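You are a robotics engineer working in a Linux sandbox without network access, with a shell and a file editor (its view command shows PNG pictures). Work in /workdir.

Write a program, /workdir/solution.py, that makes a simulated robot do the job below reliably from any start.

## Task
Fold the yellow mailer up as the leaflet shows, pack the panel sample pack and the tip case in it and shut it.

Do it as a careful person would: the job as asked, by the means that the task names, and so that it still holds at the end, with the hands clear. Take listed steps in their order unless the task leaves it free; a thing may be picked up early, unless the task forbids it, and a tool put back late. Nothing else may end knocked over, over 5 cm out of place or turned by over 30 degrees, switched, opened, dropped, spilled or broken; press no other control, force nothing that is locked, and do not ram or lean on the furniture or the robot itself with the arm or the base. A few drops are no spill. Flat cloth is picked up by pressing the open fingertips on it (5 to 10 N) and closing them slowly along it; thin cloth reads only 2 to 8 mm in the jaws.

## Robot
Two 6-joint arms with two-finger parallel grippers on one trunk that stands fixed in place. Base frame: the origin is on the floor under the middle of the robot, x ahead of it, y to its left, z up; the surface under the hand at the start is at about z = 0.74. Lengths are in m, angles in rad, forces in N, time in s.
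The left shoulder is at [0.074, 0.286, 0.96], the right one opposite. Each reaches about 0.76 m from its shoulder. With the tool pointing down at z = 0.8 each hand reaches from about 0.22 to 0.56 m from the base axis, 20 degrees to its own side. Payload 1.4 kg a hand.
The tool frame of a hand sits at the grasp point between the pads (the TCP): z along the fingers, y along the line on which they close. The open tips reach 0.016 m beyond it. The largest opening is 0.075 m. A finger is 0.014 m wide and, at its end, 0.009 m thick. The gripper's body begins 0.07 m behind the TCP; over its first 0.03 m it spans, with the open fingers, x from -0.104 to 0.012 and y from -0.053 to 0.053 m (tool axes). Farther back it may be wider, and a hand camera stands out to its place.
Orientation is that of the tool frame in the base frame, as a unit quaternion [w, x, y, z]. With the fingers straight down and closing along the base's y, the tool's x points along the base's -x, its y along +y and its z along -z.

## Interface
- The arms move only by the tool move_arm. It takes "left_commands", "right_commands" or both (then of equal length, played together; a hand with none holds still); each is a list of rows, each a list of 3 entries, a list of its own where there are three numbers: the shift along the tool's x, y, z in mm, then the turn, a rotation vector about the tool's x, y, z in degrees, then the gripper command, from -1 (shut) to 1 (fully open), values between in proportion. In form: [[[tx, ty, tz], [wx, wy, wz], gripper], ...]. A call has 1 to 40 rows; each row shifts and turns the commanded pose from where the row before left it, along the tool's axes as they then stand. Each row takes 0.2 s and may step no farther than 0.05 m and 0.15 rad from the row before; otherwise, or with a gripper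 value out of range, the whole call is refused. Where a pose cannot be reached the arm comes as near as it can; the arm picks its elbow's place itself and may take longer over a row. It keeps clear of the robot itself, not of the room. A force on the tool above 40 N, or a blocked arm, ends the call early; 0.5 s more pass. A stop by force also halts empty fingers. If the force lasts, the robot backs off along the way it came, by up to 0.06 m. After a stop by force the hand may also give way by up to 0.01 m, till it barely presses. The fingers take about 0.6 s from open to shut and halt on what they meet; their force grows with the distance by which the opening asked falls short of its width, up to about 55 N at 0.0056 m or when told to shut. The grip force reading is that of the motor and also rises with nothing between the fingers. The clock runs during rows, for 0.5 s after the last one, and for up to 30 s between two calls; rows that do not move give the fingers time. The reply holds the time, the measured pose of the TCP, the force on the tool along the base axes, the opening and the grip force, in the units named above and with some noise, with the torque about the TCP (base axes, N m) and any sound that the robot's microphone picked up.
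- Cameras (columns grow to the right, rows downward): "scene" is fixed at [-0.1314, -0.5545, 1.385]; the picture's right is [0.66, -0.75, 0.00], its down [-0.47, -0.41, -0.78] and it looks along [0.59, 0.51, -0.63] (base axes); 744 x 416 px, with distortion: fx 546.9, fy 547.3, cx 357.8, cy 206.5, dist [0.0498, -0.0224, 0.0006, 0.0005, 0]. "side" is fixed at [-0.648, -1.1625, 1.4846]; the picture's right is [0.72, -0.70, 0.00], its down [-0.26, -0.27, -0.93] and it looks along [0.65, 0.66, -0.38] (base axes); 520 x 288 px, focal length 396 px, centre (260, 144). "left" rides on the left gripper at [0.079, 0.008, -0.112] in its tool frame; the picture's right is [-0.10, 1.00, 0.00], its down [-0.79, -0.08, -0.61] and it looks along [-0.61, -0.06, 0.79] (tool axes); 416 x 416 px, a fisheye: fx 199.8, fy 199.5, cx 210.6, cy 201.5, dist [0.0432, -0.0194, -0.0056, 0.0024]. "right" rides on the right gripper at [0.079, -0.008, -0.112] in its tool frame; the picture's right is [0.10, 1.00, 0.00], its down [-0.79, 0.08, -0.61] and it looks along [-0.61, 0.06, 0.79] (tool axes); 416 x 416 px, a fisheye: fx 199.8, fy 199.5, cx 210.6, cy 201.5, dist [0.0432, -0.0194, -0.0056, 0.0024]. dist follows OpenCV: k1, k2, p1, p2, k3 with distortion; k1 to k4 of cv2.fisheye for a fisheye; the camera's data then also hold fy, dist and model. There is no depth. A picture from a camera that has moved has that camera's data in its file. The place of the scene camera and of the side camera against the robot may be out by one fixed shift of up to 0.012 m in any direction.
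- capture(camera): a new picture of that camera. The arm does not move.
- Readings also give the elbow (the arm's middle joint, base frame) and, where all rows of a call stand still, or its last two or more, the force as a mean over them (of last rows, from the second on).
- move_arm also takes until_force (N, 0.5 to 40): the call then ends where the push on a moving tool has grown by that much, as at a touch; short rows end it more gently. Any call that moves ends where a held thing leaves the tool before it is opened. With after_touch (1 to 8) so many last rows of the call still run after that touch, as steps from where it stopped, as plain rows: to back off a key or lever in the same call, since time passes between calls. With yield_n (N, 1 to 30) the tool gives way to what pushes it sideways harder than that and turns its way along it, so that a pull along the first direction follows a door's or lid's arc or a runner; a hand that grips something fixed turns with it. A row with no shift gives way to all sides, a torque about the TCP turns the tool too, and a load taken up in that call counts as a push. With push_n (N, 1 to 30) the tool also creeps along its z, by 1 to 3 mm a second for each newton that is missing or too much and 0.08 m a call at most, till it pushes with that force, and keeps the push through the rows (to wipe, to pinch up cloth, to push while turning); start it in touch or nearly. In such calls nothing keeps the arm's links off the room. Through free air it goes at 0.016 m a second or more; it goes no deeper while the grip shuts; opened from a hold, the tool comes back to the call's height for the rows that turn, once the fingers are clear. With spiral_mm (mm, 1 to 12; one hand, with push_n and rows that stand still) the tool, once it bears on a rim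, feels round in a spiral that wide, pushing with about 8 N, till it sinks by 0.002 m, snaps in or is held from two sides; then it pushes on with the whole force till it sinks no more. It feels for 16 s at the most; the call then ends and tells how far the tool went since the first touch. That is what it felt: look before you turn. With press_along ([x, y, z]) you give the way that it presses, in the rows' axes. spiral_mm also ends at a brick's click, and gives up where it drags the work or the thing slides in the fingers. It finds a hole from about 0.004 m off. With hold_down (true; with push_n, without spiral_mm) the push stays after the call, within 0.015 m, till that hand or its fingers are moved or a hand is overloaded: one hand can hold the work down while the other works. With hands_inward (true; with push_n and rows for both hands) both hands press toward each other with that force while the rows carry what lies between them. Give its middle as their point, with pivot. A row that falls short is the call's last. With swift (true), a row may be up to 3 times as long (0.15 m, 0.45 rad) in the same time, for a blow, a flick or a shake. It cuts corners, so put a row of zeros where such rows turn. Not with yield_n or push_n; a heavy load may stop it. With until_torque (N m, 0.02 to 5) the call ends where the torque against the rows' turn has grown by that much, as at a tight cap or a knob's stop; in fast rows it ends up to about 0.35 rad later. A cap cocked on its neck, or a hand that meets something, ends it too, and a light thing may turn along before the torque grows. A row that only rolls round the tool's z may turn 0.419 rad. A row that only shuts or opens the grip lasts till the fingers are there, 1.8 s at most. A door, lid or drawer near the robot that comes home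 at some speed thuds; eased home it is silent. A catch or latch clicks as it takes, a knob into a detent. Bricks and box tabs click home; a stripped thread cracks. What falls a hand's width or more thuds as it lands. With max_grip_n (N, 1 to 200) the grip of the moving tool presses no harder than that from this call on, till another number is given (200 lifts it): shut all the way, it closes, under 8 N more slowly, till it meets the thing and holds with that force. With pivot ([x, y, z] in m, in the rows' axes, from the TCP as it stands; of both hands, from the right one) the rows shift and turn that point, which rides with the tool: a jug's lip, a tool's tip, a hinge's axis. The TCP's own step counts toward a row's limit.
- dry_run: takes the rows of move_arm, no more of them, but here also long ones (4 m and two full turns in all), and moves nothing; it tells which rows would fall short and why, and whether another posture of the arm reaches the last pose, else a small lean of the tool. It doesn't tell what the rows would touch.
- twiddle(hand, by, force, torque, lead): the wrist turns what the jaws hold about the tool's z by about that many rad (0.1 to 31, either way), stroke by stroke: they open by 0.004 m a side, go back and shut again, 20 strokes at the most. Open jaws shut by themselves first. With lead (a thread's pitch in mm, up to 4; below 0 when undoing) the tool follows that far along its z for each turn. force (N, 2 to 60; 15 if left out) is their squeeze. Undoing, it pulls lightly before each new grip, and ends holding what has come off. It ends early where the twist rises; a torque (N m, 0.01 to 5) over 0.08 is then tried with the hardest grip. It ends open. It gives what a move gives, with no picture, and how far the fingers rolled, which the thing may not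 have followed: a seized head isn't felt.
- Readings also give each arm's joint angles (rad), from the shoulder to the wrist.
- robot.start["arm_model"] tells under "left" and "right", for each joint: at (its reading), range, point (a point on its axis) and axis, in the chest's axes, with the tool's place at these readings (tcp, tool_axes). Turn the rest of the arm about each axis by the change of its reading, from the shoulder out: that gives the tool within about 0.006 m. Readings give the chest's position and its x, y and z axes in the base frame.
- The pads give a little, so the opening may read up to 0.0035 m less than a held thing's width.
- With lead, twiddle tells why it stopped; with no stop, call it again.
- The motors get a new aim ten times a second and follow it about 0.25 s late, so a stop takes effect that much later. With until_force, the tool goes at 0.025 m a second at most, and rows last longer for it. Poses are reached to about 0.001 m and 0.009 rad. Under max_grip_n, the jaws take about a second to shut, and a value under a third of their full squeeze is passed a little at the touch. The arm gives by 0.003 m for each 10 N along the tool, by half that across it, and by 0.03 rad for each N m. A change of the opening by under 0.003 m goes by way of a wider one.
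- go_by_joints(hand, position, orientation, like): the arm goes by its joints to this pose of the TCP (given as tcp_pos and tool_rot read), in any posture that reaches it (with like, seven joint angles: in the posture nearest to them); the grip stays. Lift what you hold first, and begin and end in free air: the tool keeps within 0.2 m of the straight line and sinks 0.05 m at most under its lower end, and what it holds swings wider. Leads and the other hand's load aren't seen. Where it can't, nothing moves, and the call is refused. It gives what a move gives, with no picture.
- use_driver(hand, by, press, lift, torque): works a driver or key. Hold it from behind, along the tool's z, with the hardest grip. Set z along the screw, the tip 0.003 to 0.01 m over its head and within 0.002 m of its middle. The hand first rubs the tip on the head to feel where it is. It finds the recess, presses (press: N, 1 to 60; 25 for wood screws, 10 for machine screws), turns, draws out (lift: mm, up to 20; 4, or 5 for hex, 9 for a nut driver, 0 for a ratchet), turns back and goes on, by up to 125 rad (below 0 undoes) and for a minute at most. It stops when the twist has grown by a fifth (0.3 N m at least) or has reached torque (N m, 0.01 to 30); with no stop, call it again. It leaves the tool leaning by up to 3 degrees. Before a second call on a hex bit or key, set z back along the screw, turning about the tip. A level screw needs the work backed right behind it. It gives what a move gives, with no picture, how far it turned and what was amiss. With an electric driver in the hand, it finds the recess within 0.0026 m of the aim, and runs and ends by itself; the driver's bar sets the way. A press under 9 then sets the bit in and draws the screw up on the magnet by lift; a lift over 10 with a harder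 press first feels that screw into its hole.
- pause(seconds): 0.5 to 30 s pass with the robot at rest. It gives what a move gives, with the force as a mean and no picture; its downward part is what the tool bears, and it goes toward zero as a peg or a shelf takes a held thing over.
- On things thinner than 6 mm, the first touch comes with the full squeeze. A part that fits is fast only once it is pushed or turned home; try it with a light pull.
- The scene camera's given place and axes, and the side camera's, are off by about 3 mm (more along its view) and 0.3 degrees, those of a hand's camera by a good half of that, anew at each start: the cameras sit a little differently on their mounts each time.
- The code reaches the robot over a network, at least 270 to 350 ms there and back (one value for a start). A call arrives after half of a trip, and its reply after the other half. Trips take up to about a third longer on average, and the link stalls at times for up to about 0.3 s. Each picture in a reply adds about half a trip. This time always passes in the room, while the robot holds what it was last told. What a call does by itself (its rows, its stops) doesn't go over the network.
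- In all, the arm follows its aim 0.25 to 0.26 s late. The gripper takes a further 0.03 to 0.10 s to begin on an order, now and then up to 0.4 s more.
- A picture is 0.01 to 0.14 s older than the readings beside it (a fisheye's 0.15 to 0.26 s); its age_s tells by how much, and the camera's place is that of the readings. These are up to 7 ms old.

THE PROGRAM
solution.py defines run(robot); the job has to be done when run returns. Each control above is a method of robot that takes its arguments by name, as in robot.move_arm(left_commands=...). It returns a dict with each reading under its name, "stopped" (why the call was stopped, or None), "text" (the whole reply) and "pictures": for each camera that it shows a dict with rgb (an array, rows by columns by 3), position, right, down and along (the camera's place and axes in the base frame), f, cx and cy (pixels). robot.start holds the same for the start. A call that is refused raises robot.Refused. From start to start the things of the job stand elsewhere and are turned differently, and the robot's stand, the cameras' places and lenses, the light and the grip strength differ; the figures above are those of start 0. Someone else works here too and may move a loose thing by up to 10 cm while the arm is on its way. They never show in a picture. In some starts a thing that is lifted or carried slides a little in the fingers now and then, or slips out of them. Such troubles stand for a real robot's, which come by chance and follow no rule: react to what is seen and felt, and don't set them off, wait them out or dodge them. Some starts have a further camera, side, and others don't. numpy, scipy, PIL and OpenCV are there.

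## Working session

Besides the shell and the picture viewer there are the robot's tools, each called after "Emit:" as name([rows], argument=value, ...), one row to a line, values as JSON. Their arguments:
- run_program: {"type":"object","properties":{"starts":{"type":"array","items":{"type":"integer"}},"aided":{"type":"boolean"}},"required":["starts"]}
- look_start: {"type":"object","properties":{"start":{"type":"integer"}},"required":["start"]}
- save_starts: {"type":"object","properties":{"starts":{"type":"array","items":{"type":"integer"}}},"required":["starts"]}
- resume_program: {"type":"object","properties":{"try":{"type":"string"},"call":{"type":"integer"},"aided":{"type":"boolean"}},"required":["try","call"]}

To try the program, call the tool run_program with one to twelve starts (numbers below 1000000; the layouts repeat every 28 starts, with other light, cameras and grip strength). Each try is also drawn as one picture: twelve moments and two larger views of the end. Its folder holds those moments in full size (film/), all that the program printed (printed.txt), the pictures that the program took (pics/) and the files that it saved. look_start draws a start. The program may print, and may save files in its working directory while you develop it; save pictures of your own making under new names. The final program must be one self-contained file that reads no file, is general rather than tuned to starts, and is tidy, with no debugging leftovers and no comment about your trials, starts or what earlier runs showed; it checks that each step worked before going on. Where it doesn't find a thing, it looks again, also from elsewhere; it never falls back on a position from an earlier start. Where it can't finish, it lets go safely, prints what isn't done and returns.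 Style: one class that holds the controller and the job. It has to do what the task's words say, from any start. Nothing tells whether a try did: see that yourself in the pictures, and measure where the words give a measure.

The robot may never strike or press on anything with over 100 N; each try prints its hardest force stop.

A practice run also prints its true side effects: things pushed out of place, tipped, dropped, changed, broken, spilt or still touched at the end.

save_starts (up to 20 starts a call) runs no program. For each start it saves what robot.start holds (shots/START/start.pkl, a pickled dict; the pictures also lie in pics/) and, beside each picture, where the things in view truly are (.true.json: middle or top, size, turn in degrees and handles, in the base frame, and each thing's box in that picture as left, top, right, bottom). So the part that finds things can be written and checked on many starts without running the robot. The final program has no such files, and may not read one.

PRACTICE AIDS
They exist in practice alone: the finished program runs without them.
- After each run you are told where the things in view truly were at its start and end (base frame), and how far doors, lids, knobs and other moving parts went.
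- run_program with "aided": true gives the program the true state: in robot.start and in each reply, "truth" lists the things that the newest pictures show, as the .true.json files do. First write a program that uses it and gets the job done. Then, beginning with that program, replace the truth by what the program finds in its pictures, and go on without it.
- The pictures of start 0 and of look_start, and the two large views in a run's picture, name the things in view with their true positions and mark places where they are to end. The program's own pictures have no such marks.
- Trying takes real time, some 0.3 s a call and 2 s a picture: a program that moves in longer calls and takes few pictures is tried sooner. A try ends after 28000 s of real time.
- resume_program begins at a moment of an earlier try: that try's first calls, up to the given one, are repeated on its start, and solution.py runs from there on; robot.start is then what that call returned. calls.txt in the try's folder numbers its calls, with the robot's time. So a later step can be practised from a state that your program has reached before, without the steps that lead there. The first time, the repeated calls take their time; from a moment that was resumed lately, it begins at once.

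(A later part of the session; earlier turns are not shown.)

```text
truly, at the end (base frame, m): yellow mailer middle [0.42, -0.085, 0.741], turned -80.0 degrees; panel sample pack middle [0.411, -0.096, 0.752], turned 101.0 degrees; yellow mailer inside top [0.423, -0.085, 0.743], turned -80.0 degrees; tip case middle [0.459, -0.092, 0.751], turned -80.0 degrees; brake nut middle [0.187, -0.371, 0.747], turned -135.0 degrees; driver card middle [0.262, -0.424, 0.76], turned -130.0 degrees; wire spool middle [0.194, -0.477, 0.757], turned -135.0 degrees; pressure washer middle [0.117, -0.414, 0.744], turned -135.0 degrees; brake disc middle [0.092, -0.325, 0.744], turned -135.0 degrees; yellow mailer right wall top middle [0.434, -0.169, 0.801], turned to 90.1 degrees (shut 90.0, open 0.0); yellow mailer right front ear middle [0.402, -0.175, 0.771], turned to 89.4 degrees (shut 90.0, open 0.0); feed gear middle [0.035, -0.361, 0.744], turned -135.0 degrees; yellow mailer right outer wall middle [0.435, -0.173, 0.771], turned to 89.5 degrees (shut 90.0, open 0.0); yellow mailer right inner wall middle [0.434, -0.166, 0.772], turned to 89.2 degrees (shut 90.0, open 0.0); yellow mailer right lid wing middle [0.436, -0.158, 0.777], turned to 96.2 degrees (shut 90.0, open 0.0); yellow mailer front wall middle [0.364, -0.095, 0.771], turned to 85.8 degrees (shut 90.0, open 0.0)
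truly, parts that move: yellow mailer right outer wall turns from 90 (shut) to 0 (open) degrees: -0 at the start, -0 to -0 on the way, -0 at the end; yellow mailer right wall top turns from 90 (shut) to 0 (open) degrees: 0 at the start, 0 to 0 on the way, 0 at the end; yellow mailer right back ear turns from 90 (shut) to 0 (open) degrees: 0 at the start, 0 to 0 on the way, 0 at the end; yellow mailer right inner wall turns from 90 (shut) to 0 (open) degrees: 0 at the start, 0 to 0 on the way, 0 at the end; yellow mailer right front ear turns from 90 (shut) to 0 (open) degrees: -0 at the start, -0 to -0 on the way, -0 at the end; yellow mailer back wall turns from 90 (shut) to 0 (open) degrees: -0 at the start, -0 to -0 on the way, -0 at the end; yellow mailer right lid wing turns from 90 (shut) to 0 (open) degrees: 0 at the start, 0 to 0 on the way, 0 at the end; yellow mailer front wall turns from 90 (shut) to 0 (open) degrees: 0 at the start, 0 to 0 on the way, 0 at the end
While folding the back wall: the tip case has moved.
While folding the tuck flap: the right arm fell short.
While folding the tuck flap: the right arm fell short.
The mailer is folded, packed and shut.

start 59: the program ran to its end; ended at 362 s after 149 calls; force stops 2, the hardest at 40 N; side effects: none; picture: runs/095_start59/film.png
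truly, at the start (base frame, m): yellow mailer middle [0.36, -0.335, 0.742], turned -141.0 degrees; panel sample pack middle [0.449, -0.022, 0.749], turned 42.0 degrees; yellow mailer inside top [0.363, -0.339, 0.744], turned -141.0 degrees; tip case middle [0.634, -0.064, 0.748], turned 105.0 degrees; yellow mailer right front ear middle [0.224, -0.34, 0.742], turned to 0.4 degrees (shut 90.0, open 0.0); yellow mailer front wall middle [0.308, -0.271, 0.742], turned to 0.0 degrees (shut 90.0, open 0.0); yellow mailer right outer wall middle [0.269, -0.41, 0.742], turned to 0.4 degrees (shut 90.0, open 0.0); yellow mailer right wall top middle [0.243, -0.43, 0.742], turned to 0.0 degrees (shut 90.0, open 0.0); yellow mailer right inner wall middle [0.218, -0.45, 0.741], turned to 0.0 degrees (shut 90.0, open 0.0); yellow mailer right back ear middle [0.327, -0.468, 0.742], turned to 0.4 degrees (shut 90.0, open 0.0); yellow mailer back wall middle [0.413, -0.401, 0.742], turned to 0.0 degrees (shut 90.0, open 0.0); yellow mailer left front ear middle [0.393, -0.203, 0.743], turned to -0.0 degrees (shut 90.0, open 0.0); brake nut middle [0.152, -0.477, 0.747], turned -135.0 degrees; driver card middle [0.226, -0.53, 0.76], turned -130.0 degrees; yellow mailer left outer wall middle [0.452, -0.261, 0.743], turned to -0.1 degrees (shut 90.0, open 0.0); yellow mailer left back ear middle [0.497, -0.331, 0.743], turned to 0.0 degrees (shut 90.0, open 0.0)
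truly, at the end (base frame, m): yellow mailer middle [0.353, -0.331, 0.742], turned -141.0 degrees; panel sample pack middle [0.449, -0.022, 0.749], turned 42.0 degrees; yellow mailer inside top [0.356, -0.334, 0.744], turned -141.0 degrees; tip case middle [0.634, -0.064, 0.748], turned 105.0 degrees; yellow mailer right front ear middle [0.224, -0.343, 0.763], turned to 0.4 degrees (shut 90.0, open 0.0); yellow mailer front wall middle [0.308, -0.274, 0.765], turned to 50.0 degrees (shut 90.0, open 0.0); yellow mailer right outer wall middle [0.261, -0.405, 0.742], turned to 0.5 degrees (shut 90.0, open 0.0); yellow mailer right wall top middle [0.236, -0.425, 0.742], turned to -0.0 degrees (shut 90.0, open 0.0); yellow mailer right inner wall middle [0.211, -0.446, 0.742], turned to -0.0 degrees (shut 90.0, open 0.0); yellow mailer right back ear middle [0.32, -0.463, 0.742], turned to 0.6 degrees (shut 90.0, open 0.0); brake nut middle [0.152, -0.477, 0.747], turned -135.0 degrees; driver card middle [0.226, -0.53, 0.76], turned -130.0 degrees; yellow mailer left front ear middle [0.393, -0.207, 0.765], turned to 0.0 degrees (shut 90.0, open 0.0); yellow mailer back wall middle [0.406, -0.396, 0.742], turned to -0.1 degrees (shut 90.0, open 0.0); brake disc middle [0.057, -0.431, 0.744], turned -135.0 degrees; yellow mailer left outer wall middle [0.445, -0.257, 0.743], turned to 0.1 degrees (shut 90.0, open 0.0)
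truly, parts that move: yellow mailer right front ear turns from 90 (shut) to 0 (open) degrees: 0.4 at the start, 0.4 to 0.5 on the way, 0.5 at the end; yellow mailer front wall turns from 90 (shut) to 0 (open) degrees: 0 at the start, 0 to 0 on the way, 0 at the end; yellow mailer right outer wall turns from 90 (shut) to 0 (open) degrees: 0.4 at the start, 0.4 to 0.7 on the way, 0.7 at the end; yellow mailer right wall top turns from 90 (shut) to 0 (open) degrees: 0 at the start, 0 to 0 on the way, 0 at the end; yellow mailer right inner wall turns from 90 (shut) to 0 (open) degrees: 0 at the start, 0 to 0 on the way, 0 at the end; yellow mailer right back ear turns from 90 (shut) to 0 (open) degrees: 0.4 at the start, 0.4 to 0.5 on the way, 0.5 at the end; yellow mailer back wall turns from 90 (shut) to 0 (open) degrees: 0 at the start, 0 to 1.1 on the way, 0.1 at the end; yellow mailer left front ear turns from 90 (shut) to 0 (open) degrees: -0 at the start, -0 to -0 on the way, 0 at the end
While raising the front wall: stopped in row 1 (right hand): the force on the tool passed its limit at 40 N (the readings are from after the stop).
While raising the front wall: stopped in row 1 (right hand): the force on the tool passed its limit at 40 N (the readings are from after the stop).
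While freeing the blank: the blank is wedged under something that must stay in its place.
Not done: freeing the blank, folding the back wall, folding the front wall, folding the left back ear, folding the left front ear, folding the right back ear, folding the right front ear, rolling the right wall, rolling the left wall, packing the tip case, packing the sample pack, folding the right wing, folding the tuck flap, folding the left wing, shutting the lid
```

View /workdir/runs/095_start57/film.png

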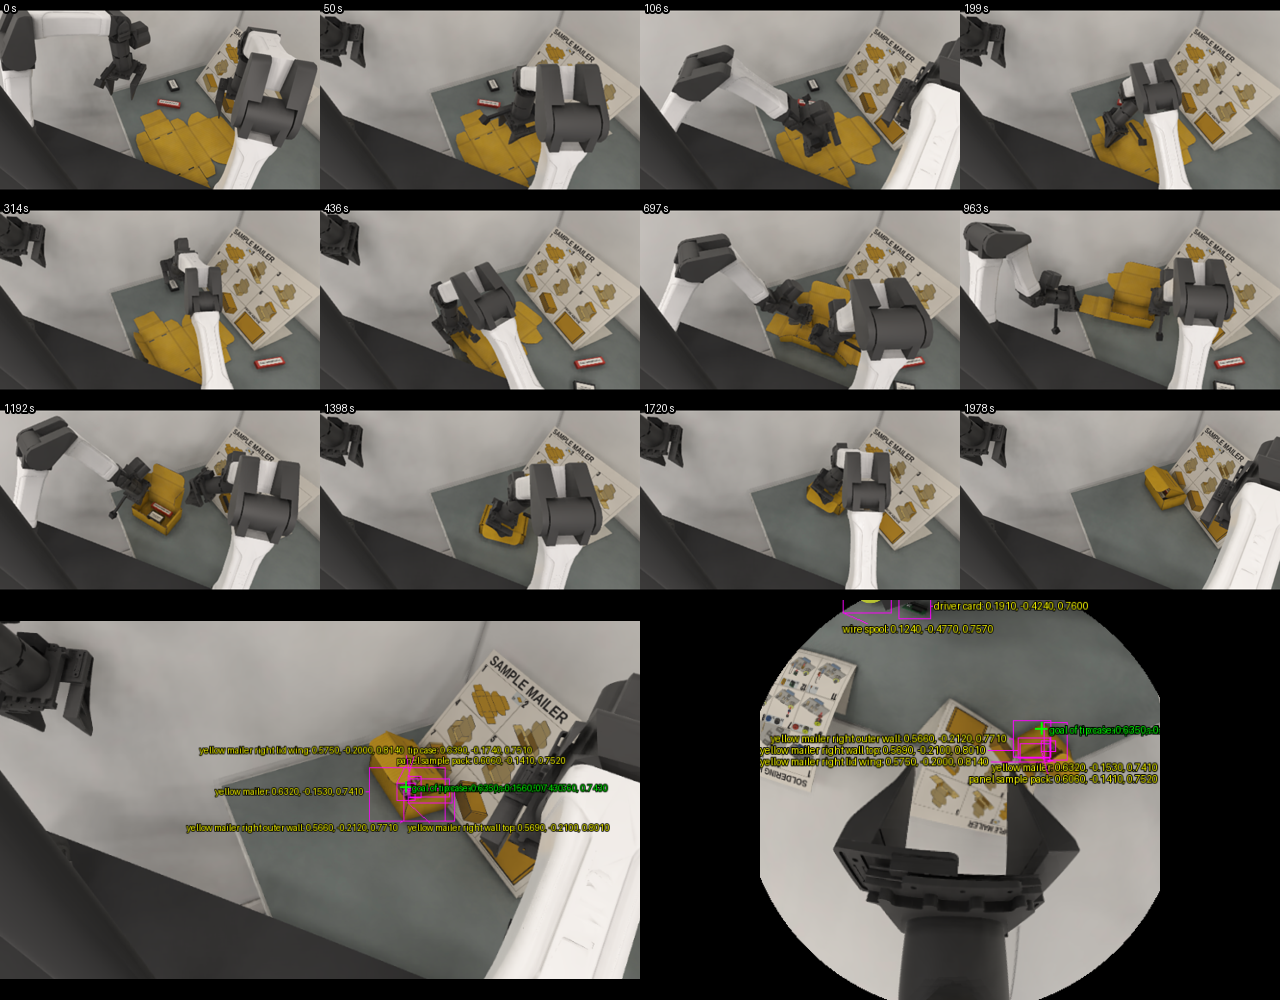

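View /workdir/runs/095_start80/film.png

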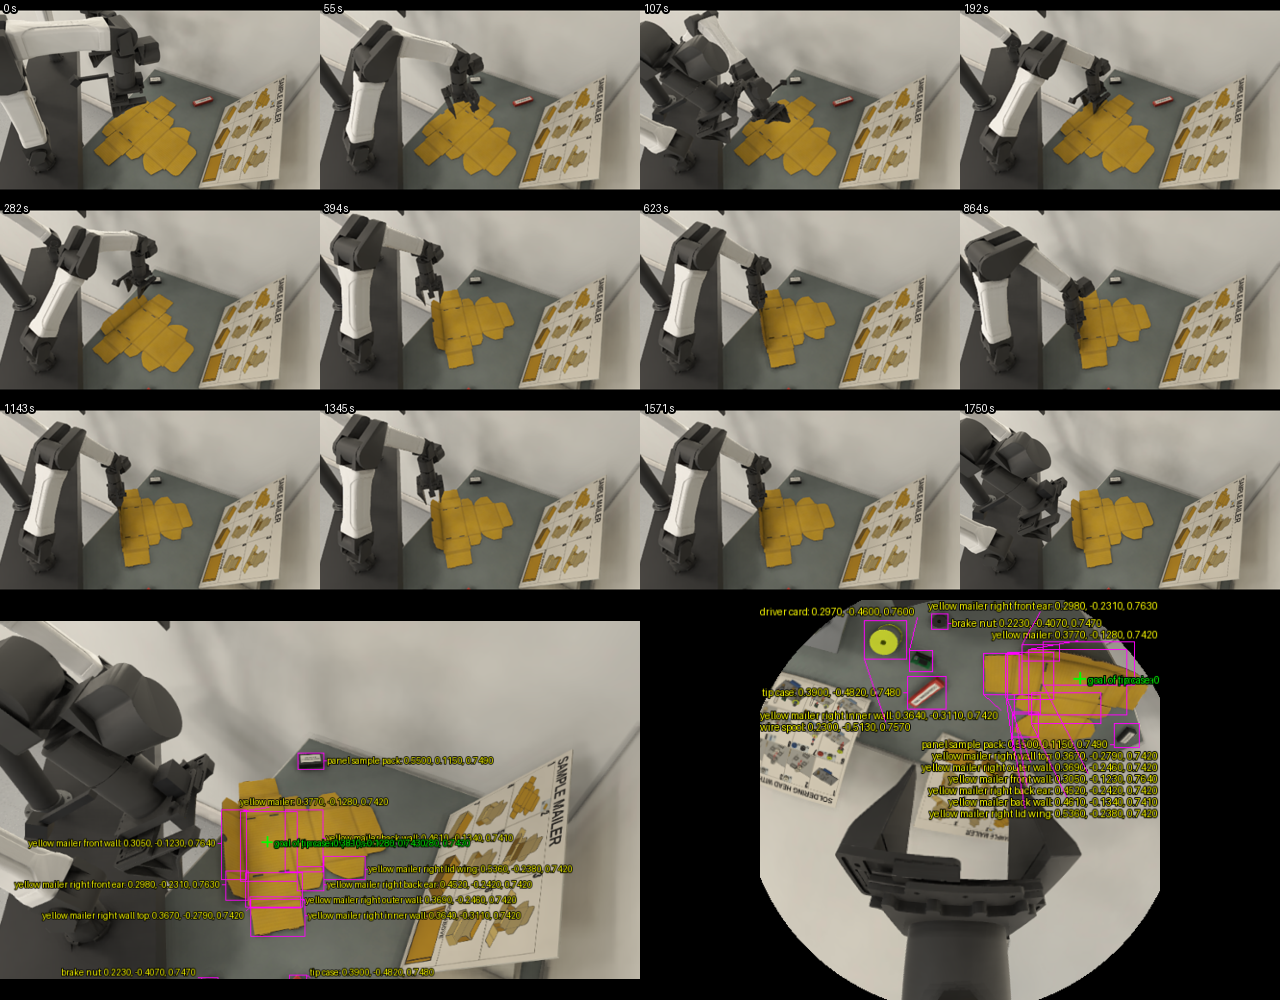

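```bash
cd /workdir; ls runs/095_start57 runs/095_start57/pics | head -30; ls runs/095_start57/pics | wc -l; tail -5 runs/095_start57/calls.txt | cut -c1-300; cat mont.py; cat hx.py
```

```text
runs/095_start57:
calls.txt
film
film.png
pics
printed.txt
solution.py

runs/095_start57/pics:
000_left.json
000_left.png
000_right.json
000_right.png
000_scene.json
000_scene.png
000_side.json
000_side.png
004_left.json
004_left.png
006_left.json
006_left.png
009_left.json
009_left.png
012_right.json
012_right.png
015_right.json
015_right.png
018_right.json
018_right.png
022_right.json
326
835 1955.7 s capture
836 1964.2 s move_arm
837 1967.5 s move_arm
838 1967.8 s capture
839 1977.4 s move_arm
"montage of a run's pictures: mont.py RUN n1 n2 .. (call numbers); scene pictures are cropped round the box"
import sys,glob,json,cv2,numpy as np
d=sorted(glob.glob(f'/workdir/runs/{sys.argv[1]}*'),key=len)[0]; fs=sorted(glob.glob(d+'/pics/*.png')); T=[]
fs=[f for f in fs if not f.split('/')[-1].startswith('000')]; cs=[int(l.split()[0]) for l in open(d+'/calls.txt') if 'capture' in l]; N=dict(zip(fs,cs))
for a in sys.argv[2:]:
    f=glob.glob(d+f'/film/{a[1:]}*')[0] if a[0]=='f' else min(N,key=lambda f:abs(N[f]-int(a)))
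    im=cv2.imread(f)
    if im.shape[1]>im.shape[0]:
        y=(np.minimum(im[...,2],im[...,1]).astype(int)-im[...,0]>50); y[:,int(.62*im.shape[1]):]=0; r,c=np.nonzero(y); S=int(im.shape[0]*.62)
        r0=int(np.clip(np.median(r)-S*.58,0,im.shape[0]-S)); c0=int(np.clip(np.median(c)-S/2,0,im.shape[1]-S)); im=im[r0:r0+S,c0:c0+S]
    im=cv2.resize(im,(340,340),interpolation=cv2.INTER_CUBIC); cv2.putText(im,str(N.get(f,a))+f.split('/')[-1][3:9],(4,14),0,.5,(0,0,255),1); T.append(im)
n=min(4,len(T)); T+=[0*T[0]]*(-len(T)%n)
cv2.imwrite('/workdir/v/m.png',np.vstack([np.hstack(T[i:i+n]) for i in range(0,len(T),n)]))
"dev harness"
import resource,sys,pickle,glob,copy,types,os,ctypes,time
T0=time.time(); _c=ctypes.CDLL("libc.so.6"); _c.mallopt(-1,48<<20); _c.mallopt(-3,16<<20)
sys.path.insert(0,'/workdir')
from job import *
cv2.setNumThreads(1)
np.set_printoptions(suppress=True,precision=1,linewidth=200)
NAME={'front wall':'front','back wall':'back','lid':'lid','tuck flap':'tuck'}
for s_,e_ in (('left','-'),('right','+')):
    for a_,b_ in {'front ear':'front ear','back ear':'back ear','outer wall':'outer','wall top':'top','inner wall':'inner','lid wing':'wing'}.items(): NAME[s_+' '+a_]=b_+e_
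SH=lambda n:n.replace('front ear','fe').replace('back ear','be').replace('front','F').replace('back','B').replace('outer','o').replace('inner','i').replace('top','t').replace('wing','w')
def marks(path):
    f=open(path+'/marks.pkl','rb'); o={}
    try:
        while 1: o.update(pickle.load(f))
    except EOFError: pass
    for m in o.values():
        for k in ('clutter','support'): m['d'][k]=m['d'][k].astype(float)
    return o
class Spy:
    def __init__(s,robot,n0=0):
        s.robot=robot; s.start=robot.start; s.Refused=robot.Refused; s.n=n0; s.ang={}; s.things={}; s.fresh=set(); s.see(robot.start)
    def see(s,r):
        if 'truth' not in r: return
        s.fresh=set()
        for t in r['truth']:
            s.things[t['name']]=t
            if 'now' in t and t['name'][14:] in NAME: s.ang[NAME[t['name'][14:]]]=t['now']; s.fresh.add(NAME[t['name'][14:]])
    def info(s,r,kw):
        d=s.__dict__.get('d')
        if d is None: return ''
        side=-1 if 'left_commands' in kw else 1; old=d.reading; d.reading=r
        try:
            P=d.true_pose(side); own,room=d.margins(side,P); by=[f.name for f in traceback.extract_stack()[-8:-2] if f.name not in('move','play','act','achieve','take','stay','push','g')]
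            return '{%s %s bend%.2f own%.0f room%.0f arm%.0f}'%('/'.join(by[-2:]),d.where(side).round().astype(int).tolist(),d.linkage(side,P)[0][2],own,room,d.arm_room(side,P,d.true_pose(-side)))
        finally: d.reading=old
    def __getattr__(s,k):
        f=getattr(s.robot,k)
        def g(**kw):
            r=f(**kw); s.n+=1; s.see(r)
            if k!='dry_run':
                if r.get('stopped') and 'until_force' not in kw: print('  STOP#%d'%s.n,r['stopped'][:110],s.info(r,kw))
                for a,b in r.items():
                    if 'out of reach' in a: print('  SHORT#%d'%s.n,a[:5],str(b)[-110:].split('(')[-1].replace('the arm would ','').replace(' rad)',''),s.info(r,kw))
                for m in re.findall(r'[^\n]*(?:click|thud|crack|sound)[^\n]*',r.get('text','')): print('  #%d'%s.n,m[:90])
            return r
        return g
LOG=open('log.txt','w',buffering=1) if os.path.basename(os.path.dirname(os.getcwd()))=='runs' else sys.stdout
def print(*a): LOG.write(' '.join(map(str,a))+'\n')
import job,builtins,traceback,time
job.print=lambda *a:(print('!!',*a),builtins.print(str(a[0])[:90]))
class Dev(MailerJob):
    oracle=0; freed=False; quiet=0; hush=(); cap=2300; tried=Counter()
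    def __init__(s,robot,run=None,mark=None):
        s.shots=[]; s.marks={}; s.gauge=np.zeros(4)
        if run is None: super().__init__(Spy(robot)); s.robot.d=s; return
        s.marks=marks(f'/workdir/runs/{run}'); m=copy.deepcopy(s.marks[mark]); s.marks={k:v for k,v in s.marks.items() if v['n']<=m['n']}
        s.__dict__.update(m['d']); s.robot=Spy(robot,m['n']); s.robot.ang={**m['ang'],**s.robot.ang}; s.robot.things={**m['things'],**s.robot.things}
        if 't' in robot.start: s.reading=robot.start
        s.robot.d=s
        s.build_card_model()
    def core(s): return {k:v for k,v in s.__dict__.items() if k not in ('robot','shots','marks','panel_map','oracle','quiet')}
    def mark(s,name):
        d=s.core(); d['reading']={k:v for k,v in s.reading.items() if k!='pictures'}
        d['clutter']=d['clutter'].astype('f2'); d['support']=d['support'].astype('f2'); d['mounts']={k:v[-8:] for k,v in d['mounts'].items()}
        with open('marks.pkl','ab') as f: pickle.dump({name:dict(d=d,n=s.robot.n,ang=s.robot.ang,things=s.robot.things)},f)
        print(f'== {name} call {s.robot.n} t {s.reading["t"]:.0f} cpu {time.process_time():.0f} wall {time.time()-T0:.0f}'+(f' rss {resource.getrusage(0).ru_maxrss>>10}' if name=='end' else ''))
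    def save(s): pass
    def make_shot(s,side,p):
        with open('shots.pkl','ab') as f: pickle.dump(dict(side=side,p=p,reading={k:v for k,v in s.reading.items() if k not in('pictures','truth')},state=s.state.copy(),cov=s.cov.copy(),ang=dict(s.robot.ang),fresh=set(s.robot.fresh),things=dict(s.robot.things),n=s.robot.n,arms=s.arms,mounts={k:v[-8:] for k,v in s.mounts.items()},holding=dict(s.holding),items=dict(s.items),sizes=dict(s.sizes),gauge=s.gauge,by=[f.name for f in traceback.extract_stack()[-7:-2]]),f)
        return super().make_shot(side,p)
    def truebox(s):
        t=s.robot.things['yellow mailer']; return np.array([t['centre'][0]*1000,t['centre'][1]*1000,740,t['yaw']])
    def tell(s,tag='',side=None,across=0):
        o=f'{tag} #{s.robot.n}'
        if side:
            z=(inverse(s.box())@s.true_pose(side))[:3,2]; f=lambda v:','.join('%.0f'%(x+0.) for x in np.round(v)+0.)
            o+=f" {f(s.where(side,across))} ln{f(np.degrees(np.arctan2(-z[:2],-z[2])))} F{f(s.box()[:3,:3].T@np.array(s.reading[HAND[side]+'_ft_force']))}"
        if 'yellow mailer' in s.robot.things:
            b=s.truebox(); d=b-s.state[BOX]-s.gauge; d[3]=wrap(d[3]); d[:2]=s.box()[:2,:2].T@d[:2]; tl=s.robot.things['yellow mailer']['tilt']
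            if np.abs(d[[0,1,3]]).max()>2.5 or tl>1: o+=' dB%.0f,%.0f,%.0f'%tuple(d[[0,1,3]])+(f' tilt{tl}' if tl>1 else '')
            o+=' '+' '.join(f'{SH(k).replace(" ","")}={v:.0f}' for k,v in s.robot.ang.items() if abs(v-getattr(s,'told',{}).get(k,0))>=2)
            s.told={k:v if abs(v-getattr(s,'told',{}).get(k,0))>=2 else getattr(s,'told',{}).get(k,0) for k,v in s.robot.ang.items()}
        print(o)
    def note(s,tag='',side=None,across=0):
        if side: tag+=' w%.1f g%.0f'%(s.width(side),s.reading[HAND[side]+'_grasp_force'])
        if side and not s.quiet and tag.split()[0] not in s.hush: s.robot.capture(camera='scene')
        s.tell(tag,side,across)
    def match(s,shot,touched=()):
        w=super().match(shot,touched)
        if 'truth' in s.robot.start or s.robot.things:
            fresh=s.robot.fresh; e=' '.join(f'{SH(k).replace(" ","")}{s.angle(k):.0f}/{v:.0f}' for k,v in s.robot.ang.items() if k in fresh and abs(v-s.angle(k))>6)
            b=s.truebox()-s.state[BOX]-s.gauge; b[3]=wrap(b[3]); big=np.abs(b[[0,1,3]]).max()>6
            if e or big or w>.05: print(f'   see#{s.robot.n} {traceback.extract_stack()[-4].name} wrong{w:.2f} {s.why if w>.05 or big else ""} {e}',b[[0,1,3]].round() if big else '')
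        elif w>.05: print(f'   see#{s.robot.n} wrong{w:.2f} {s.why}')
        return w
    def look(s,side,touched=()):
        if not s.oracle: return super().look(side,touched)
        s.snap(side); s.truth(); return 0
    def truth(s):
        "set the estimate from the truth"
        s.robot.capture(camera='scene'); b=s.truebox()-s.gauge; b[3]=s.state[BOX][3]+wrap(b[3]-s.state[BOX][3])
        for i,sp in ((0,.7),(1,.7),(3,.5)): s.loosen(BOX.start+i,sp,b[i])
        for n,a in s.robot.ang.items(): s.expect(n,a,1)
    def explore(s):
        super().explore()
        if 'yellow mailer' in s.robot.things:
            s.robot.capture(camera='scene'); s.gauge=s.truebox()-s.state[BOX]; s.gauge[3]=wrap(s.gauge[3]); print('gauge',s.gauge,'box',s.state[BOX],{k:v[:2,3] for k,v in s.items.items()})
    def achieve(s,what,done,action,tries=None):
        key=''.join(w[0] for w in what.split() if w!='the')+{'left':'','right':''}.get('','')
        if s.past:
            if key==s.past: s.past=None
            else: return True
        s.mark(key); c=[0]
        def act():
            c[0]+=1
            if time.time()-T0>s.cap: raise TimeoutError
            if c[0]>1: s.mark(key+str(c[0]))
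            action(); s.tell(' end')
        ok=super().achieve(what,done,act,s.tries.get(key,s.tries['']))
        s.summary+=f' {key}:{c[0]}'
        return ok and key!=s.until
    def go(s,start=None,until=None,tries=3,**more):
        s.past=start and start.rstrip('0123456789'); s.until=until; s.tries={'':tries,'rfw':12,**more}; s.summary=''
        try: s.run()
        except TimeoutError: builtins.print('cap')
        except Exception: builtins.print(traceback.format_exc()[-600:]); print(traceback.format_exc())
        finally: s.mark('end'); s.save(); builtins.print(s.summary)
```

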